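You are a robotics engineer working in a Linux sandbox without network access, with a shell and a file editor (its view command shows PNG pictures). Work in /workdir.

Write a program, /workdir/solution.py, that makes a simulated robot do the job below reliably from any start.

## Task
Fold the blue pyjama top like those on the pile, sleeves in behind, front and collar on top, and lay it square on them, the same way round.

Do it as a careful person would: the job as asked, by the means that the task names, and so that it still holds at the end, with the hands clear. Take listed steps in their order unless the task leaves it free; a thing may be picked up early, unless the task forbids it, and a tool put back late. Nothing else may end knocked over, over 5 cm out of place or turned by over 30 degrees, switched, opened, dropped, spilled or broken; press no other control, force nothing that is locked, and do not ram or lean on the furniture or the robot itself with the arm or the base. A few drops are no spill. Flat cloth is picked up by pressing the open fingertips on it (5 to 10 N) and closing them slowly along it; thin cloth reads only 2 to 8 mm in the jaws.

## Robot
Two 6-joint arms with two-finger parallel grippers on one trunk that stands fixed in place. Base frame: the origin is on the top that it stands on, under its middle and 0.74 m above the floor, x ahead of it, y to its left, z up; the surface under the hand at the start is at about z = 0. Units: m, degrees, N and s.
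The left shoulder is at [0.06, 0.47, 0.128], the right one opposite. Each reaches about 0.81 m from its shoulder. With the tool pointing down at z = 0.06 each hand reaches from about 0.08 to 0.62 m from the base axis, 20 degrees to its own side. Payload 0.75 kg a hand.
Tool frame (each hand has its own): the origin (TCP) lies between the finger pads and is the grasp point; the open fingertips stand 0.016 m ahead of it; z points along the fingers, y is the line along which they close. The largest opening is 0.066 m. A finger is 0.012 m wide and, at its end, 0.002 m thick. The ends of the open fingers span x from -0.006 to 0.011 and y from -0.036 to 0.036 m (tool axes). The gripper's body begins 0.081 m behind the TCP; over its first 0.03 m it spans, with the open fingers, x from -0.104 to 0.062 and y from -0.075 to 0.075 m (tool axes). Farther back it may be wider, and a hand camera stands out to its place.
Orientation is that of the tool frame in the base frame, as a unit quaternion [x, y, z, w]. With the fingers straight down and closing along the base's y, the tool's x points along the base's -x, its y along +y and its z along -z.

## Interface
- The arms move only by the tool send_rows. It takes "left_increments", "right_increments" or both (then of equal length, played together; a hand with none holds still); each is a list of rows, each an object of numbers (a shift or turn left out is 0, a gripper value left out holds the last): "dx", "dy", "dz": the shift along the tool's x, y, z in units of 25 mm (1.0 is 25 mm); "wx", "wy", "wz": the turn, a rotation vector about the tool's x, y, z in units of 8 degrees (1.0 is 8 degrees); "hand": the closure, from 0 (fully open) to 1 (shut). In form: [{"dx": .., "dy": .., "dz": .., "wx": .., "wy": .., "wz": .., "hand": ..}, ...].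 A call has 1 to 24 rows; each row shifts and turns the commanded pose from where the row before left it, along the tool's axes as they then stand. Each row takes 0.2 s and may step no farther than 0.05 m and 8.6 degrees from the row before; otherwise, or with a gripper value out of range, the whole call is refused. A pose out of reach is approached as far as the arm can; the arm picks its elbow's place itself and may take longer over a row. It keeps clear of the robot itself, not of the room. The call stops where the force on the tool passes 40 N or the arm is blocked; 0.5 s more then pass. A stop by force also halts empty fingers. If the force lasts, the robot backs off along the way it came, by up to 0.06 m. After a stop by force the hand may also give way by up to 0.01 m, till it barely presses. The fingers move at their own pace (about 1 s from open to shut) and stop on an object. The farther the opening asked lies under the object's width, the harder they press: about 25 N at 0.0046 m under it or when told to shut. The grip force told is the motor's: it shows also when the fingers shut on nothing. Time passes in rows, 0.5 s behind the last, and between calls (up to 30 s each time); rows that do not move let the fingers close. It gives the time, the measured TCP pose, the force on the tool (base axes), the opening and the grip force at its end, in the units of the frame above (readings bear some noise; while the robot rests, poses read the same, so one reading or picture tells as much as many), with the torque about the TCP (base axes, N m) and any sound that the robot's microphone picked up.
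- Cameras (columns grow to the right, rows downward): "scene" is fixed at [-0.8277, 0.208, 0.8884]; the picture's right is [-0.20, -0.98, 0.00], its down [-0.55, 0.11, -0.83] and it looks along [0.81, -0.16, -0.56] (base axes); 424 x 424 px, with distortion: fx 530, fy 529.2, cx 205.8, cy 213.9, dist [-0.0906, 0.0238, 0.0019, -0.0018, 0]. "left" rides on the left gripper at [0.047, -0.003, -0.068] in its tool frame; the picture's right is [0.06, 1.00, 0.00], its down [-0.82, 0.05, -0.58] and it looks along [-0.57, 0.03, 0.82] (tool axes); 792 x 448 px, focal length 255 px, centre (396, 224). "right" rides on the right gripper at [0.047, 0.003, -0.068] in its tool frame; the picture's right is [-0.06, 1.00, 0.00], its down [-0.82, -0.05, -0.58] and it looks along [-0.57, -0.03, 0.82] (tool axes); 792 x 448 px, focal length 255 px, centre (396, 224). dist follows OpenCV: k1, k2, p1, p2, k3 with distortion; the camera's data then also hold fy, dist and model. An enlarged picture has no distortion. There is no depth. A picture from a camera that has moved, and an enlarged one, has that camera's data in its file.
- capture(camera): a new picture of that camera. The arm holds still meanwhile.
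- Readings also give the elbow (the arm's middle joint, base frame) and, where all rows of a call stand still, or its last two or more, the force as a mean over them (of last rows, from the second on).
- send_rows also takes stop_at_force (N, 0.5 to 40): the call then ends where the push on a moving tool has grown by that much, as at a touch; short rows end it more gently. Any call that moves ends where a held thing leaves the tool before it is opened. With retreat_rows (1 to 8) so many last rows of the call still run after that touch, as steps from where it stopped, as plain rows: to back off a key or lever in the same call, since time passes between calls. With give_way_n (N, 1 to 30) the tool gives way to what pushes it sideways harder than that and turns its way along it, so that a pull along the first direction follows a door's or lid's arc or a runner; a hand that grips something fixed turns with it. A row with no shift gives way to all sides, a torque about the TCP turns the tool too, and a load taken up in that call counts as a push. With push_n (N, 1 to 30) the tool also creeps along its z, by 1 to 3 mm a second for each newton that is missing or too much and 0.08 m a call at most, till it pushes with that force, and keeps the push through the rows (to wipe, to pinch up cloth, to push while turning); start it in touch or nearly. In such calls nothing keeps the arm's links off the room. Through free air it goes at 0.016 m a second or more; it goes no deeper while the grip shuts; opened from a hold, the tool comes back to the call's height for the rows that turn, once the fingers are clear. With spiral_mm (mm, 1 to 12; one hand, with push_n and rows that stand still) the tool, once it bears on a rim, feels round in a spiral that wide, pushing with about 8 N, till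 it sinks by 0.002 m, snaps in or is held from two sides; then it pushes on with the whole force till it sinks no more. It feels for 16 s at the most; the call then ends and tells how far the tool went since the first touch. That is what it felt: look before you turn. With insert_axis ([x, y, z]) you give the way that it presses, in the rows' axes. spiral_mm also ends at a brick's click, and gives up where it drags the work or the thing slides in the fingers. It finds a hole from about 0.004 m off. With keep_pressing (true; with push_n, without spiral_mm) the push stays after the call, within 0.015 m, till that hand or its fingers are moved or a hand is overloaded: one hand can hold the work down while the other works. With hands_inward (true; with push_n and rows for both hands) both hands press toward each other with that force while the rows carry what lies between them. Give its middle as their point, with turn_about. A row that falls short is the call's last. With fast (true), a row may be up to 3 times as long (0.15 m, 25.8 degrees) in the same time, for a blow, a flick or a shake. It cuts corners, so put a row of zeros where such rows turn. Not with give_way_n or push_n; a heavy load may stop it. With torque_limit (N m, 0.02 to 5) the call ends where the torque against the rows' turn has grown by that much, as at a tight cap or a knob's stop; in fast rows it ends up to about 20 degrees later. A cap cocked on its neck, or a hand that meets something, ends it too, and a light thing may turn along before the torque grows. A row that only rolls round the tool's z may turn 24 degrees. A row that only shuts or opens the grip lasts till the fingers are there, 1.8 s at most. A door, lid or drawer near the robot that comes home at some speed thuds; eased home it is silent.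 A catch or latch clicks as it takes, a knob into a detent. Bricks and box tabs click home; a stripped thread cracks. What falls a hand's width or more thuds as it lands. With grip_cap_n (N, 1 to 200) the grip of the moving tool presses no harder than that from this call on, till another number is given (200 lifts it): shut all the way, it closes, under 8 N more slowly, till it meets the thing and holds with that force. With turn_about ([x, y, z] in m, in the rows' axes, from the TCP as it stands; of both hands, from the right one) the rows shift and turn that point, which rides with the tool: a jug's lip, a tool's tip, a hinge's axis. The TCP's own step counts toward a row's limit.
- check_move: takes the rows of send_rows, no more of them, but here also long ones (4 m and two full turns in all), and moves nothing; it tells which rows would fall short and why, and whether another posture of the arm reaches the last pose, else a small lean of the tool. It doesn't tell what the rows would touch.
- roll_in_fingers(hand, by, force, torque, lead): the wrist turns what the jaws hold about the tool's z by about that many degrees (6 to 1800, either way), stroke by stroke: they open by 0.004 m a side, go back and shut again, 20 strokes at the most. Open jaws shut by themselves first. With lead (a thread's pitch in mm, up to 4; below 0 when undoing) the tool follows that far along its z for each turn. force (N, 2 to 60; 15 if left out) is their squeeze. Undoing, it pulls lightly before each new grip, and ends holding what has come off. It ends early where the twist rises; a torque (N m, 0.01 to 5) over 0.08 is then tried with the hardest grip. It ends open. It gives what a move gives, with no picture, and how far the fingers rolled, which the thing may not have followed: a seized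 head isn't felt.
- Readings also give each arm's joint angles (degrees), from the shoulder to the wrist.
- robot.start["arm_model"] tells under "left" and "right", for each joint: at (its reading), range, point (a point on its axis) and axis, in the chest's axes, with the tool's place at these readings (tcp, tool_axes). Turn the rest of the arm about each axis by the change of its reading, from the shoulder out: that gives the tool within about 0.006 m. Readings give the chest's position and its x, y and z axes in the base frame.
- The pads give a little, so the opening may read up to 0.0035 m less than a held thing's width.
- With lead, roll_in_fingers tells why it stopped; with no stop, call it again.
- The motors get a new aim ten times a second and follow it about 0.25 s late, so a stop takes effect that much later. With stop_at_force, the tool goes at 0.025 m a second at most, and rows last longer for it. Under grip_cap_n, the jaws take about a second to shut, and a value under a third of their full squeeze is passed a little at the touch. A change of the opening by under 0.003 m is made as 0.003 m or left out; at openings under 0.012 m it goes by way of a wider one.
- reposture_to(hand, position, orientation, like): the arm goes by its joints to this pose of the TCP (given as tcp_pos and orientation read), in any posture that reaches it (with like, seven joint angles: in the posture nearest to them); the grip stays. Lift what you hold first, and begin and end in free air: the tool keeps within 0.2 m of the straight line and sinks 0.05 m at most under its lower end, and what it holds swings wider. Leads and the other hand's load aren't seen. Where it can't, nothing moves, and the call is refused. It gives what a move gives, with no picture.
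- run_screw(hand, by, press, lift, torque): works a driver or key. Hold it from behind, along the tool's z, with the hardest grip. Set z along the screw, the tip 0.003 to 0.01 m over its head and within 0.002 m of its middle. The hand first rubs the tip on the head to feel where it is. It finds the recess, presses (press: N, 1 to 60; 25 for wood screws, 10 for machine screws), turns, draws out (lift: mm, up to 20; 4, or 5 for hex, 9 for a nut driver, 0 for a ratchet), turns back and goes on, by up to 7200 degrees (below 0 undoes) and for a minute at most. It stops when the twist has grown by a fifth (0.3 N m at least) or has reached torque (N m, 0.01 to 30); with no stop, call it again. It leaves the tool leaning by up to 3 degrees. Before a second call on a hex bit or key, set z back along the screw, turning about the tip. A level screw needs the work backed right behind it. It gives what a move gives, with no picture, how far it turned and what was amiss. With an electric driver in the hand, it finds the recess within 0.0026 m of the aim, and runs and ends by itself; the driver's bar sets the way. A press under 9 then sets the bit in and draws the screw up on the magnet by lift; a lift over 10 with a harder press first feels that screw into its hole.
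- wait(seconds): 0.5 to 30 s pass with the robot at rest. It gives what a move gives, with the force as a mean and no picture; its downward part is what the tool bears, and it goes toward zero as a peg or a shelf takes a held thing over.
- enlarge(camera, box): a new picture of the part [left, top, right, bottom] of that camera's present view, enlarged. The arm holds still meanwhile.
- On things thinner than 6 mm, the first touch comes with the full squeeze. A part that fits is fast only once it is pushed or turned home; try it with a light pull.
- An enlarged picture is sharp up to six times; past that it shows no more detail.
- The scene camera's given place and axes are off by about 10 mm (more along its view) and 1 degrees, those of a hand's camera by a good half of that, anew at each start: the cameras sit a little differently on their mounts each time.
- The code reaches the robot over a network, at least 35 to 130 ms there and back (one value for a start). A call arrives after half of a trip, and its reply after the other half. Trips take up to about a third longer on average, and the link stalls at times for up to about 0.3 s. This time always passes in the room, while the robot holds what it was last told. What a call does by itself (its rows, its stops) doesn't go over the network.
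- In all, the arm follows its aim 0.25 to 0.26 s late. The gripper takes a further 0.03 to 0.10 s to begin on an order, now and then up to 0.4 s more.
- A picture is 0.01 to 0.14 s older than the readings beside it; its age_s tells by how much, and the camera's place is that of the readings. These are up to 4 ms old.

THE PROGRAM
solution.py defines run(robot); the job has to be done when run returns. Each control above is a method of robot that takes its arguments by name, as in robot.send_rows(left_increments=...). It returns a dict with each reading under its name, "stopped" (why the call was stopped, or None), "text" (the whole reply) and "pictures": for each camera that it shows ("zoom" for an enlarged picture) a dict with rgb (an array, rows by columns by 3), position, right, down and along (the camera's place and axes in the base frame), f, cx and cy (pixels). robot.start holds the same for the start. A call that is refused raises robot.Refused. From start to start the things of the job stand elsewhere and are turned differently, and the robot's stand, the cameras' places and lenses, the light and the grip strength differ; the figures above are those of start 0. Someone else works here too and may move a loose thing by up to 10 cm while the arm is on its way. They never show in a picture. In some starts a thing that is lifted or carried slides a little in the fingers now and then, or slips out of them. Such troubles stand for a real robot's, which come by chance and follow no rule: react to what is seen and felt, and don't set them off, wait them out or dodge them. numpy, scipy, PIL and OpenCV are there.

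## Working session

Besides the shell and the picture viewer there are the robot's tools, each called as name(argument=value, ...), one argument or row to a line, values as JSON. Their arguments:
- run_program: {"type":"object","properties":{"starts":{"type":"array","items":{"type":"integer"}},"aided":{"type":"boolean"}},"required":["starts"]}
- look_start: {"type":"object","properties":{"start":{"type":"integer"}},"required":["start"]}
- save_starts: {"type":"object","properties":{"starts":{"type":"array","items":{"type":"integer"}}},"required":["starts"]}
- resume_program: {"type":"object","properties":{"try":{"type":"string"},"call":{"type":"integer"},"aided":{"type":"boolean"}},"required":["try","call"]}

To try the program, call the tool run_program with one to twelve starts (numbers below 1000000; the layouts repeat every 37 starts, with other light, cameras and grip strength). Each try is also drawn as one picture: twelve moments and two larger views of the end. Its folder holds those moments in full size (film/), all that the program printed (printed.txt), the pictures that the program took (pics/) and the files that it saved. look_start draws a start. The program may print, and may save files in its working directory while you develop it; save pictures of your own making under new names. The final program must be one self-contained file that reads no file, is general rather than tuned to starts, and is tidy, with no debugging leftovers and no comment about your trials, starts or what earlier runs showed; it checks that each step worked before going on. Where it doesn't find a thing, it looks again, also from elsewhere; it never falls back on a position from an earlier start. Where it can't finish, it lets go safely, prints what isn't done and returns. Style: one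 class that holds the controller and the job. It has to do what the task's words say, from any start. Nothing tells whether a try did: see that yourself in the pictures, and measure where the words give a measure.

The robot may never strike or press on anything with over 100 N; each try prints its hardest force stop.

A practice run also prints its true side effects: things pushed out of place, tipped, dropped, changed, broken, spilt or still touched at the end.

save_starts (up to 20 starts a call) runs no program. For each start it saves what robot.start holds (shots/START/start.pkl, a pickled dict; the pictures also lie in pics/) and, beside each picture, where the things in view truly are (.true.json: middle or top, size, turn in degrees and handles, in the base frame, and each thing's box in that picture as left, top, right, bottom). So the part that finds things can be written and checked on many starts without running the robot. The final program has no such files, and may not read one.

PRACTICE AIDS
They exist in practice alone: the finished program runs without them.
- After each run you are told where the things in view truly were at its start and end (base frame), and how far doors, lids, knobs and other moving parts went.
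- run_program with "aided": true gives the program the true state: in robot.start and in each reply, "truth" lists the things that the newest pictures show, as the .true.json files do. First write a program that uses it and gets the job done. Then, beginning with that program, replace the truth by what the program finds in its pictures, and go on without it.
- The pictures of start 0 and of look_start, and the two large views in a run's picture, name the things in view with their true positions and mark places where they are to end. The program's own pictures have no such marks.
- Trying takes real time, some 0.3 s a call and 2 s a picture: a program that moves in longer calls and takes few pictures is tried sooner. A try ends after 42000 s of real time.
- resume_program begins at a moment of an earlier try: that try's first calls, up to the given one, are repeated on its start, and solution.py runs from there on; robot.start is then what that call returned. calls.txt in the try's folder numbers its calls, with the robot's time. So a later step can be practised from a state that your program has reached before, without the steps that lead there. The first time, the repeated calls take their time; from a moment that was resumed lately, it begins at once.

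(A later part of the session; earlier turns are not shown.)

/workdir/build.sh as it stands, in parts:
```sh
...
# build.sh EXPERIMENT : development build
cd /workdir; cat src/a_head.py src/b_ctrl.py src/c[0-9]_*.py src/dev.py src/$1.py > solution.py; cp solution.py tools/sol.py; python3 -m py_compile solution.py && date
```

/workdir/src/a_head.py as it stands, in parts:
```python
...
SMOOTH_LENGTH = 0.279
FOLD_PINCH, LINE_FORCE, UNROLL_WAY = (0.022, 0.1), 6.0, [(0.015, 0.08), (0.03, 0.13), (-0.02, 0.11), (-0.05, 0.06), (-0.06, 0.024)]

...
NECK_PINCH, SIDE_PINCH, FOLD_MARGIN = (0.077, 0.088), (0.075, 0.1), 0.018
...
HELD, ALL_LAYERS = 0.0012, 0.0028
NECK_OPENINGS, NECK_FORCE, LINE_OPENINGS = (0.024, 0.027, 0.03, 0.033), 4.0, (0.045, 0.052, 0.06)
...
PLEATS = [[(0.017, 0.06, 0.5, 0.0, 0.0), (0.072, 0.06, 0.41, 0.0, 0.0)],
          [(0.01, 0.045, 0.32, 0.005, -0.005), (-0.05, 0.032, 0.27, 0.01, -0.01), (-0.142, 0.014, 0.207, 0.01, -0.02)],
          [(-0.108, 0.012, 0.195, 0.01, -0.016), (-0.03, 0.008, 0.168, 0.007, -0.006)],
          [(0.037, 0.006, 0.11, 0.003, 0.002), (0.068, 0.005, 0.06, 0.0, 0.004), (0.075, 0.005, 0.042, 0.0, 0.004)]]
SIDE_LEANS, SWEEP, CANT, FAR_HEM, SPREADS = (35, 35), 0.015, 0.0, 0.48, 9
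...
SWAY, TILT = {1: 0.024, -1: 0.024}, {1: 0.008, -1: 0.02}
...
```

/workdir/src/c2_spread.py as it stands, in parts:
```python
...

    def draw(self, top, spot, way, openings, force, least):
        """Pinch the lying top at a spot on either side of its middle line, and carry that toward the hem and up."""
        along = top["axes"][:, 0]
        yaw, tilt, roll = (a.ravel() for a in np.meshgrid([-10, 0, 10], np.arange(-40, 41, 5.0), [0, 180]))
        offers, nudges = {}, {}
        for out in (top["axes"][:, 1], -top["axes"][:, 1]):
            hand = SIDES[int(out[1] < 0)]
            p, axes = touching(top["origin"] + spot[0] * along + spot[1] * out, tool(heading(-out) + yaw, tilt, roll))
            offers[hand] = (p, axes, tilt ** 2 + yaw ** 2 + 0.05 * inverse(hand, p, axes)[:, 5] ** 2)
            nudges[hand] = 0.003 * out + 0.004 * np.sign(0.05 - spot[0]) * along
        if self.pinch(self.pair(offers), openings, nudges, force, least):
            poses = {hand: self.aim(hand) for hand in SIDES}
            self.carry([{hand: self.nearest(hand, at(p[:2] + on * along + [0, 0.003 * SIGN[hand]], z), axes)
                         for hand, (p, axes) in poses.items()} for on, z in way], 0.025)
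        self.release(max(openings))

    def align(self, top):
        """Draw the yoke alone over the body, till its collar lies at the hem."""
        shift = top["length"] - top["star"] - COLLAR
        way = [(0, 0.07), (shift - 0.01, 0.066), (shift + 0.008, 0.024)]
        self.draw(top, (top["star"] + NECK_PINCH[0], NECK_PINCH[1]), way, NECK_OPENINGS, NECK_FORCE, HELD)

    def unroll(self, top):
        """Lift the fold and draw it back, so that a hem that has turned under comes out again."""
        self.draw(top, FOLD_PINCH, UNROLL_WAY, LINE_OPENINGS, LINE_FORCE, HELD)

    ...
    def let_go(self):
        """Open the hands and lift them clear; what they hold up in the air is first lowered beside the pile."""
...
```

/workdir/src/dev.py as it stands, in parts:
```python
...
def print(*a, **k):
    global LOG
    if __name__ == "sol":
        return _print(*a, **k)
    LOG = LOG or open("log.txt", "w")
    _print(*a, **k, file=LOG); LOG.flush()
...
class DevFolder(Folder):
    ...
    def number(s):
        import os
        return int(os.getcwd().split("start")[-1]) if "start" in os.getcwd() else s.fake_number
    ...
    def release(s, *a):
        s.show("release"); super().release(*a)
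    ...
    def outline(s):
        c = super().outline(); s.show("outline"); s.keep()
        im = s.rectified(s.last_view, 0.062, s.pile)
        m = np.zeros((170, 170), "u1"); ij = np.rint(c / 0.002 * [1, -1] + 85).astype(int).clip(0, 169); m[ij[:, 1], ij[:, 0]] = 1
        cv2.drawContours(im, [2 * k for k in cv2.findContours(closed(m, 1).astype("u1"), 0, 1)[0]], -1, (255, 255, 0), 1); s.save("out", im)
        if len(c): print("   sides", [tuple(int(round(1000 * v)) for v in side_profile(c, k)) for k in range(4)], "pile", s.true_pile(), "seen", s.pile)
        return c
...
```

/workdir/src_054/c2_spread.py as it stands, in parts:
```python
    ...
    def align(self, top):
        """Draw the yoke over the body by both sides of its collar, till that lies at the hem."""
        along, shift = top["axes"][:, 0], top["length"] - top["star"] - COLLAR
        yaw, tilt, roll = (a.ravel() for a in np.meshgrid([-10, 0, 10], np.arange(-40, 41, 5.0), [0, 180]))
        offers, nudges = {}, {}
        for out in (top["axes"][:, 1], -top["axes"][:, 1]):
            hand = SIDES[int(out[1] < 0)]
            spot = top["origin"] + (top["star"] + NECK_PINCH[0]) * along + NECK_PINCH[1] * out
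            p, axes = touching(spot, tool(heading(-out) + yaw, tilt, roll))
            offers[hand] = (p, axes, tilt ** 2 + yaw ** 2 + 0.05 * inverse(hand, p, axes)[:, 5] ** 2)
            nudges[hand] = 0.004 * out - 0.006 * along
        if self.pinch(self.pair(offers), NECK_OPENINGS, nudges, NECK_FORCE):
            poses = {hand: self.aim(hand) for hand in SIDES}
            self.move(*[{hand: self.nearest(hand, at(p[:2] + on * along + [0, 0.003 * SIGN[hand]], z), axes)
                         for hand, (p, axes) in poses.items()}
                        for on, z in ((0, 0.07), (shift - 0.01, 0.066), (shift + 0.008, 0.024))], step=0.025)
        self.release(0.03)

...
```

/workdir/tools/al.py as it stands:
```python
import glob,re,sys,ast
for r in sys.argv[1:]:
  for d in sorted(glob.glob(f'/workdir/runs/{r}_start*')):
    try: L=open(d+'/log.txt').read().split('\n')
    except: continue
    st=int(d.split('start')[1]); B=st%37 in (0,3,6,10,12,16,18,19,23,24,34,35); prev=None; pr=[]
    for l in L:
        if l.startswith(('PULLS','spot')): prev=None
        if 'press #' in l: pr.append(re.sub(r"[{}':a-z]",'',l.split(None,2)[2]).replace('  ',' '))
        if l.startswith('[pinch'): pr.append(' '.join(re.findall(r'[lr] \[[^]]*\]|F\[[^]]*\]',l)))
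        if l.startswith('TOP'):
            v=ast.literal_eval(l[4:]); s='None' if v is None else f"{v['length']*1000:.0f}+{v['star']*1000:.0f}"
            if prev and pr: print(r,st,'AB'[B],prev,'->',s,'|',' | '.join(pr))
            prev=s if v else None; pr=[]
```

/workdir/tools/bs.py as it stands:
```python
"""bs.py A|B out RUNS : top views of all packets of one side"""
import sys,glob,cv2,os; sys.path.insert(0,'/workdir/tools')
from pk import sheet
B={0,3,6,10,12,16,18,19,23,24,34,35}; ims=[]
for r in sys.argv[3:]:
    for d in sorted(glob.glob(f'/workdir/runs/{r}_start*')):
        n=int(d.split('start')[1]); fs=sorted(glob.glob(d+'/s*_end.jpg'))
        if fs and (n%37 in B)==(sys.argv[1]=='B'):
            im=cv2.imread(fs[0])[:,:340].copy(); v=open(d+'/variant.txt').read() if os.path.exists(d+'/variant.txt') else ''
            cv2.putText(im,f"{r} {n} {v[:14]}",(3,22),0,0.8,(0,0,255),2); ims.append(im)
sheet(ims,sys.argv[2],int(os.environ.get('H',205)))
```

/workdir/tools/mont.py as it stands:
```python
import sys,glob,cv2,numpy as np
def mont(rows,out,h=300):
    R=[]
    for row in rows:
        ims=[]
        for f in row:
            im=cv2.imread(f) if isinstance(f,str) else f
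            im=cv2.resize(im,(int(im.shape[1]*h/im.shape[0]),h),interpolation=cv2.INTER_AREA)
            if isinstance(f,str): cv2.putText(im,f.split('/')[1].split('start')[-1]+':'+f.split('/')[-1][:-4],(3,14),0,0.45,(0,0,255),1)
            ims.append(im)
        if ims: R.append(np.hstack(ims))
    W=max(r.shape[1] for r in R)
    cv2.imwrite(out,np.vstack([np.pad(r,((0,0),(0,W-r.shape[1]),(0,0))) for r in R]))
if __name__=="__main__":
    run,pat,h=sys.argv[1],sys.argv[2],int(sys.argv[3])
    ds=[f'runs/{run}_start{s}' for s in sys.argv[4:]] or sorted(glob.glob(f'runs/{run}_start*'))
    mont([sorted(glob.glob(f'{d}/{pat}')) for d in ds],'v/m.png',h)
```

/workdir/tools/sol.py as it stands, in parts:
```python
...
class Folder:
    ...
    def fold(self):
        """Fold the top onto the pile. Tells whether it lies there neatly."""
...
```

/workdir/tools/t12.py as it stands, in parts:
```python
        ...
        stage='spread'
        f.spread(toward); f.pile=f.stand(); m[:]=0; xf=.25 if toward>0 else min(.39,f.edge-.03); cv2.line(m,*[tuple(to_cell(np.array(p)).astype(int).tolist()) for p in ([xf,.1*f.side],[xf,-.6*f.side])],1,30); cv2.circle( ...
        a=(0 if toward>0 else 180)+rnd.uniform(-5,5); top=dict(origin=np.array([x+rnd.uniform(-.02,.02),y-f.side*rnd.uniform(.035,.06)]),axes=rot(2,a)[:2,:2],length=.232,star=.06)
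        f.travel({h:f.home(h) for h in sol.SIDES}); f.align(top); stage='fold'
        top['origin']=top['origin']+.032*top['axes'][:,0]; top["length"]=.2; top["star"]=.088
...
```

```bash
cd /workdir; cat > tools/al2.py <<'E'
import glob,re,sys,ast,numpy as np
rows=[]
for r in sys.argv[1:]:
  for d in sorted(glob.glob(f'/workdir/runs/{r}_start*')):
    try: L=open(d+'/log.txt').read().split('\n')
    except: continue
    st=int(d.split('start')[1]); B=st%37 in (0,3,6,10,12,16,18,19,23,24,34,35); prev=None; pr=[]; P=None
    for l in L:
        if l.startswith(('PULLS','spot','[heap','UNROLL')): prev=None
        if l.startswith('      truth'): T=np.array([float(x) for x in re.findall(r'-?\d+\.\d+',l)][:15]).reshape(5,3)
        if 'press #' in l: pr.append(re.sub(r"[{}':a-z]",'',l.split(None,2)[2]).replace('  ',' '))
        if l.startswith('[pinch'): P=np.array([[float(x) for x in m.split()] for m in re.findall(r'[lr] \[([^]]*)\]',l)]); T0=T
        if l.startswith('TOP'):
            v=ast.literal_eval(l[4:])
            if prev and pr and prev['length']+prev['star']>.275:
                A=np.array(prev['axes']); loc=lambda p:(p[...,:2]-T0[4,:2])@A; S=loc(T0[2:4]); m=[]
                for p in loc(P):
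                    s=S[np.argmax(S[:,1]*p[1])]; m.append(round(1000*(np.interp(abs(p[1]),[.052,abs(s[1])],[.003,s[0]])-p[0])))
                loss='None' if v is None else round(1000*(prev['length']+prev['star']-v['length']-v['star']))
                lag='' if v is None else round(1000*((T[4,:2]-T0[4,:2])@A[:,0]/2-(v['star']-prev['star'])))
                rows.append((min(m)-int(pr[0].split()[0])/2,r,st,'AB'[B],m,(np.abs(loc(P)[:,1])*1000).round(),'loss',loss,'lag',lag,pr))
            prev=v; pr=[]
for r in sorted(rows,key=lambda r:r[0]): print(*r)
E
python3 tools/al2.py 042 043 045 047 051 054 055 | cut -c1-110
```

```text
-96.5 051 709 B [-68, -81] [130. 106.] loss -7 lag 6 ['31 2.6, 1.3']
-83.5 054 783 B [-56, -69] [ 68. 110.] loss None lag  ['29 2.5, 4.2']
-21.5 054 783 B [-7, 24] [96. 85.] loss 57 lag 28 ['29 4.9, 5.3']
-14.5 047 662 A [1, 3] [91. 93.] loss 13 lag 12 ['31 3.4, 3.4']
-13.5 047 699 A [5, 2] [90. 94.] loss -2 lag 3 ['31 2.7, 2.3']
-12.5 051 709 B [6, 3] [102.  79.] loss 10 lag 6 ['31 4.5, 5.1']
-11.5 055 820 B [3, 18] [98. 84.] loss 2 lag -3 ['29 3.0, 3.0']
-9.5 045 699 A [6, 6] [91. 92.] loss -1 lag 1 ['31 4.6, 3.9']
-7.5 043 654 A [12, 8] [96. 88.] loss -2 lag -1 ['31 6.0, 4.8']
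-6.5 051 736 A [16, 15] [92. 96.] loss 78 lag 25 ['43 4.3, 3.5']
-6.5 055 814 B [11, 8] [86. 97.] loss -1 lag 3 ['29 5.5, 7.0']
-4.5 043 664 B [16, 11] [83. 98.] loss 8 lag -4 ['31 2.3, 3.6']
-4.5 055 833 B [10, 16] [103.  73.] loss -7 lag 2 ['29 3.6, 4.6']
-2.5 043 629 B [13, 14] [83. 93.] loss 9 lag -1 ['31 6.9, 3.9']
-2.5 051 707 A [19, 22] [90. 91.] loss 70 lag 26 ['43 2.7, 4.0']
-1.5 045 667 A [14, 20] [86. 96.] loss None lag  ['31 5.1, 3.6']
-1.5 054 786 A [13, 23] [91. 95.] loss -11 lag -8 ['29 4.6, 2.9']
-1.5 055 849 B [16, 13] [85. 91.] loss 4 lag -11 ['29 2.2, 2.2']
-0.5 043 662 A [18, 15] [93. 92.] loss 10 lag 0 ['31 3.1, 3.6']
-0.5 051 706 B [23, 21] [93. 90.] loss 51 lag 8 ['43 4.5, 3.5']
-0.5 054 795 B [21, 24] [89. 90.] loss None lag  ['43 6.2, 3.0']
-0.5 055 824 B [19, 14] [99. 83.] loss 32 lag 20 ['29 3.4, 4.5']
0.5 045 670 A [16, 18] [96. 90.] loss 12 lag 5 ['31 3.2, 8.3']
0.5 051 713 B [24, 22] [86. 94.] loss 10 lag 3 ['43 4.6, 4.6']
0.5 051 719 B [22, 16] [88. 94.] loss 4 lag 0 ['31 5.3, 2.4']
1.5 043 640 A [19, 17] [87. 90.] loss 3 lag 1 ['31 7.1, 5.3']
1.5 043 653 B [17, 19] [88. 90.] loss 6 lag 3 ['31 2.3, 2.3']
1.5 045 667 A [17, 19] [100.  85.] loss 5 lag -4 ['31 6.6, 5.7']
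1.5 051 704 A [17, 19] [91. 94.] loss 0 lag -7 ['31 16.4, 14.5']
1.5 055 837 B [21, 16] [81. 95.] loss 3 lag -8 ['29 4.8, 3.1']
2.5 043 654 A [19, 18] [90. 87.] loss 42 lag 15 ['31 3.9, 2.3']
2.5 047 223 A [18, 19] [90. 90.] loss 8 lag -2 ['31 2.7, 7.6']
2.5 047 669 B [19, 18] [89. 91.] loss 8 lag 4 ['31 6.5, 3.1']
2.5 054 786 A [25, 24] [93. 89.] loss None lag  ['43 4.3, 4.6']
3.5 043 642 A [21, 19] [89. 89.] loss 1 lag -1 ['31 3.8, 6.1']
3.5 045 669 B [20, 19] [91. 91.] loss 5 lag 0 ['31 6.1, 4.1']
3.5 045 682 B [24, 19] [86. 93.] loss 9 lag 1 ['31 3.0, 2.2']
3.5 047 231 A [19, 24] [95. 88.] loss 8 lag -1 ['31 3.4, 6.4']
3.5 054 781 A [18, 29] [93. 91.] loss 5 lag -15 ['29 5.9, 0.0', '31 2.1']
3.5 054 787 B [20, 18] [102.  79.] loss -12 lag -5 ['29 4.0, 5.2']
3.5 055 817 B [19, 18] [94. 88.] loss 5 lag -6 ['29 1.9, 2.0']
3.5 055 848 B [18, 26] [96. 84.] loss -1 lag -4 ['29 5.3, 4.6']
4.5 045 675 A [20, 25] [93. 90.] loss 4 lag -10 ['31 2.1, 5.5']
4.5 047 631 A [28, 20] [87. 99.] loss 3 lag 1 ['31 6.5, 5.0']
4.5 047 675 A [20, 26] [93. 90.] loss 10 lag 2 ['31 4.9, 4.0']
4.5 051 721 B [20, 24] [94. 87.] loss 4 lag 0 ['31 4.8, 4.8']
4.5 054 788 A [21, 19] [89. 92.] loss 5 lag 2 ['29 4.4, 4.2']
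4.5 054 795 B [19, 23] [107.  74.] loss -7 lag -4 ['29 5.4, 5.1']
4.5 055 826 B [23, 19] [87. 94.] loss -1 lag 1 ['29 3.5, 3.2']
4.5 055 838 B [19, 19] [89. 89.] loss 9 lag 1 ['29 6.7, 2.0']
5.5 045 667 A [21, 21] [92. 91.] loss None lag  ['31 4.2, 6.9']
5.5 047 682 B [23, 21] [86. 94.] loss 16 lag 12 ['31 4.8, 6.3']
5.5 051 712 A [21, 23] [94. 90.] loss 7 lag 2 ['31 5.1, 6.0']
5.5 054 793 B [23, 20] [89. 95.] loss 0 lag -2 ['29 5.4, 2.1']
5.5 054 804 A [20, 20] [94. 88.] loss 4 lag 2 ['29 4.5, 5.1']
5.5 055 832 B [20, 23] [92. 91.] loss -3 lag -2 ['29 4.3, 3.5']
6.5 043 647 B [23, 22] [90. 90.] loss 5 lag 3 ['31 7.2, 3.0']
6.5 045 676 B [24, 22] [86. 94.] loss 9 lag 3 ['31 3.8, 3.5']
6.5 045 685 B [22, 24] [90. 89.] loss 6 lag -1 ['31 7.3, 4.2']
6.5 047 647 B [22, 25] [92. 85.] loss 7 lag 2 ['31 3.0, 3.4']
6.5 047 651 A [23, 22] [92. 94.] loss 6 lag 3 ['31 3.4, 3.0']
6.5 051 718 A [22, 24] [90. 87.] loss 10 lag 4 ['31 5.6, 4.3']
6.5 055 830 B [24, 21] [83. 92.] loss None lag  ['29 6.0, 3.3']
7.5 043 631 A [29, 23] [86. 90.] loss 8 lag 2 ['31 3.6, 6.5']
7.5 043 641 B [24, 23] [87. 89.] loss 10 lag 2 ['31 15.8, 15.8']
7.5 045 668 A [30, 23] [88. 96.] loss 4 lag -1 ['31 3.4, 5.2']
7.5 045 684 B [23, 26] [92. 89.] loss 1 lag 2 ['31 3.2, 4.9']
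7.5 054 779 A [28, 22] [86. 98.] loss -3 lag 2 ['29 3.3, 3.0']
7.5 054 787 B [22, 22] [87. 92.] loss 16 lag 11 ['29 3.4, 3.8']
8.5 045 672 B [24, 24] [85. 97.] loss -2 lag -1 ['31 4.8, 5.7']
8.5 047 684 B [28, 24] [93. 89.] loss 8 lag -5 ['31 0.0, 5.5', '31 2.1']
8.5 054 799 A [23, 23] [91. 88.] loss 6 lag -4 ['29 6.4, 5.8']
9.5 043 639 B [25, 25] [86. 93.] loss 8 lag 2 ['31 2.3, 4.0']
9.5 043 651 A [26, 25] [89. 87.] loss 3 lag 1 ['31 3.4, 3.7']
9.5 045 672 B [26, 25] [80. 96.] loss 0 lag -5 ['31 5.3, 6.6']
9.5 055 833 B [24, 25] [88. 92.] loss 14 lag 0 ['29 4.6, 3.2']
10.5 051 708 A [26, 32] [94. 83.] loss 6 lag 3 ['31 3.3, 7.0']
10.5 055 824 B [26, 25] [82. 96.] loss 44 lag 26 ['29 3.4, 4.2']
11.5 047 671 A [27, 32] [93. 86.] loss 8 lag 4 ['31 6.4, 2.9']
11.5 055 848 B [26, 27] [88. 93.] loss 8 lag -1 ['29 5.9, 4.6']
12.5 045 671 A [28, 42] [93. 83.] loss 7 lag 0 ['31 15.7, 15.1', '31 5.5']
12.5 054 783 B [30, 27] [84. 95.] loss -6 lag -17 ['29 0.0, 4.7', '31 1.9']
```

```bash
cd /workdir; python3 - <<'E'
def sub(f,a,b):
    t=open(f).read(); assert t.count(a)==1,(f,a,t.count(a)); open(f,'w').write(t.replace(a,b))
f='src/c2_spread.py'
sub(f,'def draw(self, top, spot, way, openings, force, least):','def draw(self, top, spot, way, openings):')
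sub(f,'openings, nudges, force, least):','openings, nudges, NECK_FORCE):')
sub(f,'way, NECK_OPENINGS, NECK_FORCE, HELD)','way, NECK_OPENINGS)')
sub(f,'UNROLL_WAY, LINE_OPENINGS, LINE_FORCE, HELD)','UNROLL_WAY, FOLD_OPENINGS)')
sub(f,'self.release(max(openings))','self.release(0.03)')
sub('src/a_head.py','FOLD_PINCH, LINE_FORCE, UNROLL_WAY = (0.022, 0.1), 6.0,','FOLD_PINCH, FOLD_OPENINGS, UNROLL_WAY = (0.014, 0.1), (0.036, 0.042, 0.05),')
E
cat > src/e31.py <<'E'
BL = [0, 3, 6, 10, 12, 16, 18, 19, 23, 24, 34, 35]
def skewed(d):
    P = [[list(w) for w in part] for part in PLEATS]
    for w, k in ((P[0][1], 0.5), (P[1][0], 1), (P[1][1], 1), (P[1][2], 0.2)):
        w[0] += k * d * 0.5; w[4] += k * d
    return P
WAYS = {1: [(0.0, 0.06), (-0.05, 0.06), (-0.062, 0.024)], 2: UNROLL_WAY, 3: [(0.015, 0.08), (0.07, 0.19), (0.0, 0.14), (-0.05, 0.06), (-0.06, 0.024)]}
#          margin skew tilt cant ruck
DESIGN = [(18, 30, 10, 35, 1), (18, 15, 10, 35, 0), (26, 30, 10, 35, 0), (26, 15, 10, 35, 0), (18, 30, 20, 35, 0), (18, 15, 20, 35, 2),
          (26, 30, 20, 35, 3), (26, 15, 20, 35, 0), (26, 0, 10, 50, 2), (26, 15, 15, 50, 0), (26, 30, 15, 35, 1), (22, 22, 15, 35, 3)]
VARS = [dict(SIDE_LEANS=(35, 30), FOLD_MARGIN=d[0] / 1000, CANT=d[3], PLEATS=skewed(-d[1] / 1000), FAR_HEM=0.44, TILT={-1: d[2] / 1000, 1: 0.008},
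             SIDE_PINCH=(0.075, 0.103), SPREADS=2, RUCK1=d[4], UNROLL_WAY=WAYS[d[4] or 2]) for d in DESIGN]
def experiment(f):
    k = BL.index(f.number() % 37); globals().update(VARS[k]); print("DESIGN", DESIGN[k]); open("variant.txt", "w").write(" ".join(map(str, DESIGN[k]))); f.tag = "heap"
    f.neaten = lambda: len(f.outline())
    try: f.fold()
    except GiveUp: print(traceback.format_exc()); f.let_go()
E
sed -i "s/f.align(top); stage='fold'/f.align(top); f.unroll(dict(top,origin=top['origin']+.06*top['axes'][:,0])); stage='fold'/; s/x=(0.25 if toward>0/x=(sol.FAR_HEM-.225 if toward>0/" tools/t12.py
sed -i 's/{r} {n} {v\[:14\]}/{n} {v[:16]}/' tools/bs.py
./build.sh e31; i=0; for l in 0 3 6 10 12 16 18 19 23 24 34 35; do SEED=$i VAR=$i python3 tools/t12.py $l; i=$((i+1)); done; python3 tools/t12.py 1 33
```

```text
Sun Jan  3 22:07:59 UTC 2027
0 -1 ok [ 0.278 -0.214 -9.181] t 251 cpu 4 [] []
3 -1 ok [ 0.273 -0.187 -7.117] t 250 cpu 4 [] []
6 -1 ok [ 0.263 -0.213  6.285] t 254 cpu 4 [] []
10 -1 ok [ 0.256 -0.216  6.025] t 253 cpu 4 [] []
12 -1 ok [ 0.291 -0.205  9.525] t 254 cpu 4 [] []
16 -1 ok [ 0.285 -0.193  0.307] t 253 cpu 4 [] []
18 -1 ok [ 0.275 -0.211 -2.619] t 253 cpu 4 [] []
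19 -1 ok [ 0.278 -0.189  5.514] t 253 cpu 4 [] []
23 -1 ok [ 0.266 -0.186 -3.626] t 254 cpu 4 [] []
24 -1 ok [ 0.288 -0.214  2.063] t 253 cpu 4 [] []
34 -1 ok [ 0.291 -0.217  6.569] t 253 cpu 4 [] []
35 -1 ok [ 0.258 -0.205  2.03 ] t 255 cpu 4 [] []
1 1 ok [  0.257   0.223 172.883] t 256 cpu 4 [] []
33 1 ok [  0.255   0.201 180.992] t 252 cpu 4 [] []
```

run_program(
  starts=[851,854,783,824,863,867,869,870,874,875,885,886],
  aided=true,
)

```text
start 851: the program ran to its end; ended at 473 s after 355 calls; force stops 0; side effects: pyjama pile was pushed out of place; picture: runs/056_start851/film.png
truly, at the start (base frame, m): blue pyjama top middle [0.176, 0.142, 0.028], its own corners (two of the hem, then the upper outer ends) [[0.2, 0.235, 0.004], [0.214, 0.025, 0.002], [0.168, 0.127, 0.001], [0.153, 0.139, 0.001]], the middle of its top edge [0.245, 0.11, 0.002], 16% lying open; dial middle [0.548, -0.64, 0.048], turned to 0.0 degrees (shut 0.0, open 355.0); kitchen timer middle [0.548, -0.64, 0.017], turned -105.0 degrees; folded pink pyjama top middle [0.159, -0.26, 0.039], turned -100.0 degrees; folded green pyjama top middle [0.171, -0.25, 0.013], turned -103.0 degrees
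truly, at the end (base frame, m): blue pyjama top middle [0.254, -0.223, 0.068], its own corners (two of the hem, then the upper outer ends) [[0.184, -0.228, 0.056], [0.229, -0.257, 0.056], [0.357, -0.136, 0.052], [0.186, -0.15, 0.053]], the middle of its top edge [0.244, -0.125, 0.054], 22% lying open; folded pink pyjama top middle [0.271, -0.209, 0.039], turned 12.0 degrees; folded green pyjama top middle [0.259, -0.22, 0.013], turned 8.0 degrees
truly, parts that move: dial turns from 0 (shut) to 355 (open) degrees: 0 at the start, 0 to 0 on the way, 0 at the end

start 854: the program ran to its end; ended at 345 s after 278 calls; force stops 0; side effects: pyjama pile was pushed out of place; picture: runs/056_start854/film.png
truly, at the start (base frame, m): blue pyjama top middle [0.177, 0.206, 0.028], its own corners (two of the hem, then the upper outer ends) [[0.148, 0.297, 0.004], [0.272, 0.127, 0.002], [0.178, 0.188, 0.001], [0.159, 0.191, 0.001]], the middle of its top edge [0.253, 0.215, 0.002], 15% lying open; dial middle [0.548, -0.54, 0.048], turned to 0.0 degrees (shut 0.0, open 355.0); kitchen timer middle [0.548, -0.54, 0.017], turned -105.0 degrees; folded pink pyjama top middle [0.23, -0.298, 0.039], turned -103.0 degrees; folded green pyjama top middle [0.242, -0.288, 0.013], turned -105.0 degrees
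truly, at the end (base frame, m): blue pyjama top middle [0.259, -0.225, 0.067], its own corners (two of the hem, then the upper outer ends) [[0.177, -0.215, 0.055], [0.277, -0.251, 0.066], [0.319, -0.138, 0.053], [0.192, -0.156, 0.054]], the middle of its top edge [0.258, -0.11, 0.049], 23% lying open; folded pink pyjama top middle [0.276, -0.208, 0.039], turned 11.0 degrees; folded green pyjama top middle [0.265, -0.222, 0.013], turned 8.0 degrees
truly, parts that move: dial turns from 0 (shut) to 355 (open) degrees: 0 at the start, 0 to 0 on the way, 0 at the end

start 783: the program ran to its end; ended at 313 s after 252 calls; force stops 0; side effects: pyjama pile was pushed out of place; picture: runs/056_start783/film.png
truly, at the start (base frame, m): blue pyjama top middle [0.189, 0.23, 0.028], its own corners (two of the hem, then the upper outer ends) [[0.187, 0.326, 0.004], [0.256, 0.128, 0.002], [0.185, 0.214, 0.001], [0.167, 0.222, 0.001]], the middle of its top edge [0.264, 0.218, 0.002], 15% lying open; dial middle [0.548, -0.54, 0.048], turned to 0.0 degrees (shut 0.0, open 355.0); kitchen timer middle [0.548, -0.54, 0.017], turned -105.0 degrees; folded pink pyjama top middle [0.235, -0.254, 0.039], turned -58.0 degrees; folded green pyjama top middle [0.23, -0.235, 0.013], turned -61.0 degrees
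truly, at the end (base frame, m): blue pyjama top middle [0.254, -0.234, 0.067], its own corners (two of the hem, then the upper outer ends) [[0.178, -0.242, 0.056], [0.257, -0.237, 0.067], [0.333, -0.182, 0.053], [0.209, -0.148, 0.053]], the middle of its top edge [0.272, -0.132, 0.059], 23% lying open; folded pink pyjama top middle [0.275, -0.227, 0.039], turned -2.0 degrees; folded green pyjama top middle [0.264, -0.22, 0.013], turned -7.0 degrees
truly, parts that move: dial turns from 0 (shut) to 355 (open) degrees: 0 at the start, 0 to 0 on the way, 0 at the end

start 824: the program ran to its end; ended at 357 s after 300 calls; force stops 0; side effects: pyjama pile was pushed out of place; picture: runs/056_start824/film.png
truly, at the start (base frame, m): blue pyjama top middle [0.174, 0.05, 0.028], its own corners (two of the hem, then the upper outer ends) [[0.204, 0.141, 0.004], [0.205, -0.069, 0.002], [0.165, 0.035, 0.001], [0.151, 0.049, 0.001]], the middle of its top edge [0.241, 0.014, 0.002], 16% lying open; dial middle [0.548, -0.64, 0.048], turned to 0.0 degrees (shut 0.0, open 355.0); kitchen timer middle [0.548, -0.64, 0.017], turned -105.0 degrees; folded pink pyjama top middle [0.206, -0.266, 0.039], turned -61.0 degrees; folded green pyjama top middle [0.199, -0.246, 0.013], turned -64.0 degrees
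truly, at the end (base frame, m): blue pyjama top middle [0.267, -0.198, 0.067], its own corners (two of the hem, then the upper outer ends) [[0.218, -0.19, 0.056], [0.275, -0.242, 0.053], [0.346, -0.133, 0.054], [0.194, -0.111, 0.05]], the middle of its top edge [0.28, -0.101, 0.051], 23% lying open; folded pink pyjama top middle [0.287, -0.204, 0.039], turned 6.0 degrees; folded green pyjama top middle [0.275, -0.212, 0.013], turned 2.0 degrees
truly, parts that move: dial turns from 0 (shut) to 355 (open) degrees: 0 at the start, 0 to 0 on the way, 0 at the end

start 863: the program ran to its end; ended at 372 s after 304 calls; force stops 0; side effects: pyjama pile was pushed out of place; picture: runs/056_start863/film.png
truly, at the start (base frame, m): blue pyjama top middle [0.086, 0.14, 0.028], its own corners (two of the hem, then the upper outer ends) [[0.085, 0.236, 0.004], [0.152, 0.037, 0.002], [0.081, 0.124, 0.001], [0.064, 0.132, 0.001]], the middle of its top edge [0.161, 0.127, 0.002], 15% lying open; dial middle [0.448, -0.64, 0.048], turned to 0.0 degrees (shut 0.0, open 355.0); kitchen timer middle [0.448, -0.64, 0.017], turned -105.0 degrees; folded pink pyjama top middle [0.119, -0.229, 0.039], turned -92.0 degrees; folded green pyjama top middle [0.125, -0.216, 0.013], turned -94.0 degrees
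truly, at the end (base frame, m): blue pyjama top middle [0.25, -0.204, 0.067], its own corners (two of the hem, then the upper outer ends) [[0.211, -0.183, 0.053], [0.234, -0.249, 0.053], [0.34, -0.146, 0.059], [0.169, -0.131, 0.055]], the middle of its top edge [0.261, -0.105, 0.058], 24% lying open; folded pink pyjama top middle [0.272, -0.19, 0.039], turned 1.0 degrees; folded green pyjama top middle [0.263, -0.195, 0.013], turned -2.0 degrees
truly, parts that move: dial turns from 0 (shut) to 355 (open) degrees: 0 at the start, 0 to 0 on the way, 0 at the end

start 867: the program ran to its end; ended at 290 s after 254 calls; force stops 0; side effects: pyjama pile was pushed out of place; picture: runs/056_start867/film.png
truly, at the start (base frame, m): blue pyjama top middle [0.157, 0.157, 0.028], its own corners (two of the hem, then the upper outer ends) [[0.205, 0.239, 0.004], [0.162, 0.034, 0.002], [0.145, 0.144, 0.001], [0.134, 0.16, 0.001]], the middle of its top edge [0.215, 0.107, 0.002], 16% lying open; dial middle [0.548, -0.54, 0.048], turned to 0.0 degrees (shut 0.0, open 355.0); kitchen timer middle [0.548, -0.54, 0.017], turned -105.0 degrees; folded pink pyjama top middle [0.234, -0.289, 0.039], turned -92.0 degrees; folded green pyjama top middle [0.24, -0.276, 0.013], turned -95.0 degrees
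truly, at the end (base frame, m): blue pyjama top middle [0.264, -0.214, 0.068], its own corners (two of the hem, then the upper outer ends) [[0.23, -0.224, 0.055], [0.27, -0.228, 0.059], [0.315, -0.142, 0.053], [0.217, -0.135, 0.053]], the middle of its top edge [0.271, -0.102, 0.056], 22% lying open; folded pink pyjama top middle [0.285, -0.195, 0.039], turned 6.0 degrees; folded green pyjama top middle [0.274, -0.197, 0.013], turned 1.0 degrees
truly, parts that move: dial turns from 0 (shut) to 355 (open) degrees: 0 at the start, 0 to 0 on the way, 0 at the end

start 869: the program ran to its end; ended at 399 s after 327 calls; force stops 0; side effects: pyjama pile was pushed out of place; picture: runs/056_start869/film.png
truly, at the start (base frame, m): blue pyjama top middle [0.151, 0.181, 0.028], its own corners (two of the hem, then the upper outer ends) [[0.16, 0.276, 0.004], [0.206, 0.072, 0.002], [0.145, 0.165, 0.001], [0.128, 0.175, 0.001]], the middle of its top edge [0.224, 0.16, 0.002], 15% lying open; dial middle [0.548, -0.54, 0.048], turned to 0.0 degrees (shut 0.0, open 355.0); kitchen timer middle [0.548, -0.54, 0.017], turned -105.0 degrees; folded pink pyjama top middle [0.138, -0.242, 0.039], turned -75.0 degrees; folded green pyjama top middle [0.129, -0.223, 0.013], turned -78.0 degrees
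truly, at the end (base frame, m): blue pyjama top middle [0.257, -0.217, 0.066], its own corners (two of the hem, then the upper outer ends) [[0.223, -0.257, 0.057], [0.25, -0.295, 0.057], [0.344, -0.165, 0.053], [0.171, -0.122, 0.043]], the middle of its top edge [0.295, -0.115, 0.055], 26% lying open; folded pink pyjama top middle [0.273, -0.214, 0.039], turned 2.0 degrees; folded green pyjama top middle [0.265, -0.214, 0.013], turned -3.0 degrees
truly, parts that move: dial turns from 0 (shut) to 355 (open) degrees: 0 at the start, 0 to 0 on the way, 0 at the end

start 870: the program ran to its end; ended at 310 s after 258 calls; force stops 0; side effects: pyjama pile was pushed out of place; picture: runs/056_start870/film.png
truly, at the start (base frame, m): blue pyjama top middle [0.15, 0.179, 0.028], its own corners (two of the hem, then the upper outer ends) [[0.147, 0.275, 0.004], [0.218, 0.078, 0.002], [0.146, 0.162, 0.001], [0.128, 0.17, 0.001]], the middle of its top edge [0.225, 0.168, 0.002], 16% lying open; dial middle [0.548, -0.54, 0.048], turned to 0.0 degrees (shut 0.0, open 355.0); kitchen timer middle [0.548, -0.54, 0.017], turned -105.0 degrees; folded pink pyjama top middle [0.249, -0.24, 0.039], turned -124.0 degrees; folded green pyjama top middle [0.266, -0.238, 0.013], turned -126.0 degrees
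truly, at the end (base frame, m): blue pyjama top middle [0.256, -0.227, 0.069], its own corners (two of the hem, then the upper outer ends) [[0.176, -0.216, 0.053], [0.318, -0.242, 0.054], [0.32, -0.152, 0.058], [0.221, -0.163, 0.053]], the middle of its top edge [0.245, -0.125, 0.058], 22% lying open; folded pink pyjama top middle [0.276, -0.206, 0.039], turned 5.0 degrees; folded green pyjama top middle [0.266, -0.205, 0.013], turned -2.0 degrees
truly, parts that move: dial turns from 0 (shut) to 355 (open) degrees: 0 at the start, 0 to 0 on the way, 0 at the end

start 874: the program ran to its end; ended at 395 s after 320 calls; force stops 0; side effects: pyjama pile was pushed out of place; picture: runs/056_start874/film.png
truly, at the start (base frame, m): blue pyjama top middle [0.131, 0.219, 0.028], its own corners (two of the hem, then the upper outer ends) [[0.106, 0.311, 0.004], [0.22, 0.135, 0.002], [0.13, 0.201, 0.001], [0.111, 0.205, 0.001]], the middle of its top edge [0.206, 0.224, 0.002], 16% lying open; dial middle [0.548, -0.54, 0.048], turned to 0.0 degrees (shut 0.0, open 355.0); kitchen timer middle [0.548, -0.54, 0.017], turned -105.0 degrees; folded pink pyjama top middle [0.245, -0.257, 0.039], turned -99.0 degrees; folded green pyjama top middle [0.256, -0.246, 0.013], turned -101.0 degrees
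truly, at the end (base frame, m): blue pyjama top middle [0.26, -0.21, 0.067], its own corners (two of the hem, then the upper outer ends) [[0.191, -0.227, 0.056], [0.269, -0.234, 0.056], [0.333, -0.13, 0.053], [0.192, -0.131, 0.053]], the middle of its top edge [0.244, -0.099, 0.055], 23% lying open; folded pink pyjama top middle [0.277, -0.195, 0.039], turned 11.0 degrees; folded green pyjama top middle [0.265, -0.205, 0.013], turned 7.0 degrees
truly, parts that move: dial turns from 0 (shut) to 355 (open) degrees: 0 at the start, 0 to 0 on the way, 0 at the end

start 875: the program ran to its end; ended at 347 s after 273 calls; force stops 0; side effects: pyjama pile was pushed out of place; picture: runs/056_start875/film.png
truly, at the start (base frame, m): blue pyjama top middle [0.176, 0.076, 0.028], its own corners (two of the hem, then the upper outer ends) [[0.178, 0.172, 0.004], [0.24, -0.028, 0.002], [0.171, 0.06, 0.001], [0.154, 0.068, 0.001]], the middle of its top edge [0.25, 0.061, 0.002], 15% lying open; dial middle [0.548, -0.64, 0.048], turned to 0.0 degrees (shut 0.0, open 355.0); kitchen timer middle [0.548, -0.64, 0.017], turned -105.0 degrees; folded pink pyjama top middle [0.255, -0.26, 0.039], turned -111.0 degrees; folded green pyjama top middle [0.269, -0.253, 0.013], turned -114.0 degrees
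truly, at the end (base frame, m): blue pyjama top middle [0.252, -0.223, 0.066], its own corners (two of the hem, then the upper outer ends) [[0.218, -0.16, 0.056], [0.277, -0.246, 0.065], [0.323, -0.152, 0.053], [0.174, -0.148, 0.053]], the middle of its top edge [0.263, -0.116, 0.057], 23% lying open; folded pink pyjama top middle [0.272, -0.207, 0.039], turned 2.0 degrees; folded green pyjama top middle [0.26, -0.211, 0.013], turned -2.0 degrees
truly, parts that move: dial turns from 0 (shut) to 355 (open) degrees: 0 at the start, 0 to 0 on the way, 0 at the end

start 885: the program ran to its end; ended at 327 s after 279 calls; force stops 0; side effects: pyjama pile was pushed out of place; picture: runs/056_start885/film.png
truly, at the start (base frame, m): blue pyjama top middle [0.182, 0.174, 0.028], its own corners (two of the hem, then the upper outer ends) [[0.21, 0.266, 0.004], [0.215, 0.056, 0.002], [0.173, 0.159, 0.001], [0.159, 0.172, 0.001]], the middle of its top edge [0.25, 0.139, 0.002], 15% lying open; dial middle [0.548, -0.54, 0.048], turned to 0.0 degrees (shut 0.0, open 355.0); kitchen timer middle [0.548, -0.54, 0.017], turned -105.0 degrees; folded pink pyjama top middle [0.18, -0.26, 0.039], turned -104.0 degrees; folded green pyjama top middle [0.192, -0.251, 0.013], turned -107.0 degrees
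truly, at the end (base frame, m): blue pyjama top middle [0.259, -0.205, 0.065], its own corners (two of the hem, then the upper outer ends) [[0.206, -0.188, 0.053], [0.254, -0.229, 0.053], [0.321, -0.128, 0.053], [0.167, -0.132, 0.043]], the middle of its top edge [0.269, -0.093, 0.048], 24% lying open; folded pink pyjama top middle [0.279, -0.196, 0.039], turned 10.0 degrees; folded green pyjama top middle [0.268, -0.205, 0.013], turned 5.0 degrees
truly, parts that move: dial turns from 0 (shut) to 355 (open) degrees: 0 at the start, 0 to 0 on the way, 0 at the end

start 886: the program ran to its end; ended at 327 s after 278 calls; force stops 0; side effects: pyjama pile was pushed out of place; picture: runs/056_start886/film.png
truly, at the start (base frame, m): blue pyjama top middle [0.154, 0.159, 0.028], its own corners (two of the hem, then the upper outer ends) [[0.186, 0.249, 0.004], [0.182, 0.04, 0.002], [0.144, 0.145, 0.001], [0.131, 0.158, 0.001]], the middle of its top edge [0.22, 0.121, 0.002], 16% lying open; dial middle [0.548, -0.54, 0.048], turned to 0.0 degrees (shut 0.0, open 355.0); kitchen timer middle [0.548, -0.54, 0.017], turned -105.0 degrees; folded pink pyjama top middle [0.249, -0.135, 0.039], turned -64.0 degrees; folded green pyjama top middle [0.241, -0.116, 0.013], turned -67.0 degrees
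truly, at the end (base frame, m): blue pyjama top middle [0.252, -0.216, 0.069], its own corners (two of the hem, then the upper outer ends) [[0.231, -0.162, 0.054], [0.222, -0.241, 0.055], [0.325, -0.162, 0.059], [0.214, -0.133, 0.053]], the middle of its top edge [0.268, -0.122, 0.06], 21% lying open; folded pink pyjama top middle [0.269, -0.209, 0.039], turned -2.0 degrees; folded green pyjama top middle [0.256, -0.208, 0.013], turned -6.0 degrees
truly, parts that move: dial turns from 0 (shut) to 355 (open) degrees: 0 at the start, 0 to 0 on the way, 0 at the end
```

```bash
cd /workdir; H=315 python3 tools/bs.py B v1 056; for d in runs/056_*; do echo "${d:14} $(cat $d/variant.txt) $(grep -h -m1 carry $d/log.txt | grep -o 'lean *[-0-9]*/ *[-0-9]*' | tr '\n' ' ') $(grep -h sides $d/log.txt | head -1 | cut -d p -f1)"; done; python3 tools/al.py 056 | sed 's/| l \[.*//'; grep -c "held thing" runs/056*/log.txt | tr '\n' ' '
```

```text
783 26 30 10 35 0 lean  15/ 15 lean  30/ 30     sides [(-54, 104, 94), (56, 114, 96), (-66, 115, 110), (78, 92, 83)] 
824 26 15 10 35 0 lean  25/ 25 lean  30/ 30     sides [(78, 109, 96), (80, 131, 96), (-60, 114, 105), (-32, 83, 75)] 
851 18 30 10 35 1 lean  35/ 35 lean  30/ 30     sides [(6, 120, 110), (50, 106, 90), (-68, 116, 108), (8, 92, 84)] 
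854 18 15 10 35 0 lean  10/ 10 lean  30/ 30     sides [(74, 109, 97), (72, 104, 95), (-50, 113, 106), (60, 97, 90)] 
863 18 30 20 35 0 lean   5/  5 lean  30/ 30     sides [(-56, 112, 105), (46, 107, 92), (-50, 129, 119), (70, 96, 90)] 
867 18 15 20 35 2 lean   5/  7 lean  30/ 30     sides [(-62, 110, 89), (52, 105, 92), (-36, 111, 106), (-86, 111, 90)] 
869 26 30 20 35 3 lean -15/-15 lean  40/ 38     sides [(34, 112, 107), (18, 113, 95), (-70, 114, 105), (-82, 120, 88)] 
870 26 15 20 35 0 lean  15/ 15 lean  30/ 30     sides [(-68, 105, 91), (66, 97, 84), (-24, 114, 110), (-72, 106, 95)] 
874 26 0 10 50 2 lean -10/ -7 lean  30/ 30     sides [(-58, 111, 101), (60, 110, 99), (-60, 118, 104), (-44, 102, 86)] 
875 26 15 15 50 0 lean  10/ 12 lean  30/ 30     sides [(-2, 102, 97), (50, 104, 93), (-40, 123, 116), (60, 97, 88)] 
885 26 30 15 35 1 lean  10/ 12 lean  30/ 30     sides [(68, 110, 101), (38, 107, 97), (-48, 122, 116), (86, 94, 86)] 
886 22 22 15 35 3 lean  10/ 12 lean  30/ 30     sides [(-52, 106, 98), (50, 107, 87), (-68, 109, 100), (-72, 109, 82)] 
056 783 B 236+60 -> 198+95 | 24 0.0, 2.5 | 27 0.0 | 30 5.3 
056 824 B 234+63 -> 180+88 | 24 0.6, 2.0 | 27 3.9 
056 824 B 180+88 -> 204+78 | 36 8.4, 5.0 
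056 824 B 204+78 -> 192+90 | 24 4.2, 2.8 
056 851 B 238+61 -> 170+83 | 43 4.1, 4.1 
056 851 B 170+83 -> 198+72 | 36 3.5, 3.8 
056 851 B 198+72 -> 192+76 | 24 3.2, 4.1 
056 851 B 192+76 -> 204+71 | 36 4.3, 3.8 
056 851 B 204+71 -> 184+76 | 24 4.3, 2.9 
056 851 B 184+76 -> 208+70 | 36 3.8, 4.6 
056 851 B 208+70 -> 188+77 | 24 3.2, 4.6 
056 854 B 232+59 -> 194+96 | 24 0.0, 2.4 | 27 0.0 | 30 0.0 | 33 3.2 
056 863 B 236+61 -> 194+97 | 24 2.5, 2.5 
056 867 B 234+62 -> 198+99 | 43 5.6, 5.3 
056 869 B 226+63 -> None | 43 4.3, 4.0 
056 869 B 246+37 -> 194+91 | 24 1.4, 4.7 
056 870 B 236+62 -> 192+100 | 24 1.0, 2.6 | 27 5.0 
056 874 B 230+65 -> None | 43 3.9, 3.9 
056 874 B 238+51 -> 196+91 | 24 1.2, 3.1 
056 875 B 232+63 -> 194+98 | 24 4.6, 2.2 
056 885 B 230+64 -> 192+97 | 43 3.6, 6.3 
056 886 B 236+62 -> 170+77 | 43 2.9, 3.7 
056 886 B 170+77 -> 214+69 | 36 4.1, 3.6 
056 886 B 214+69 -> 194+95 | 24 3.4, 3.9 
runs/056_start783/log.txt:1 runs/056_start824/log.txt:0 runs/056_start851/log.txt:0 runs/056_start854/log.txt:0 runs/056_start863/log.txt:0 runs/056_start867/log.txt:0 runs/056_start869/log.txt:0 runs/056_start870/log.txt:0 runs/056_start874/log.txt:0 runs/056_start875/log.txt:0 runs/056_start885/log.txt:0 runs/056_start886/log.txt:1 
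```

View /workdir/v/v1.png

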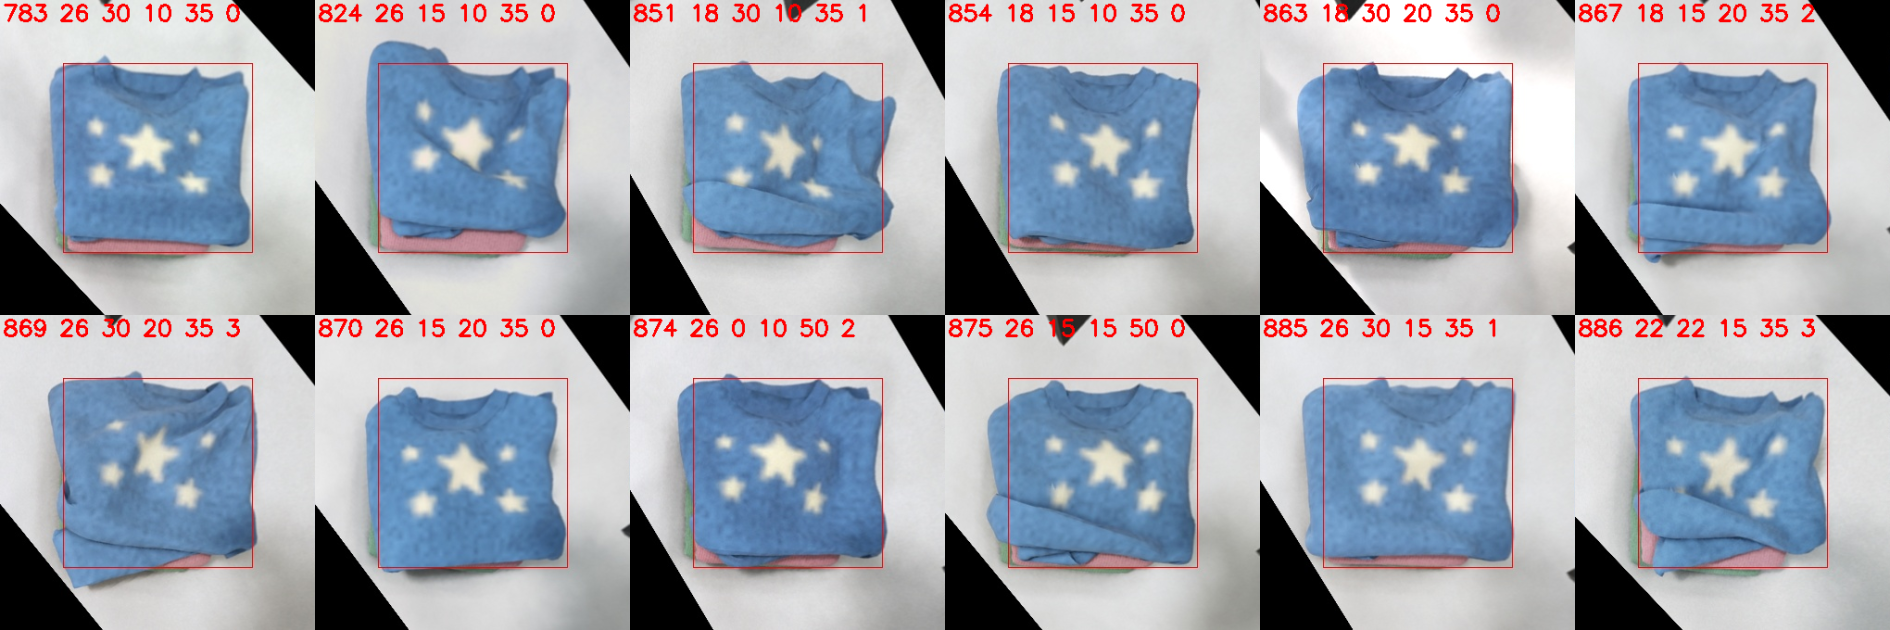

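```bash
cd /workdir; python3 tools/pk.py 056 'z0,z1,z2,z3,z4' 375 v1 867 875 886 851 870 885
```

```text
(no output)
```

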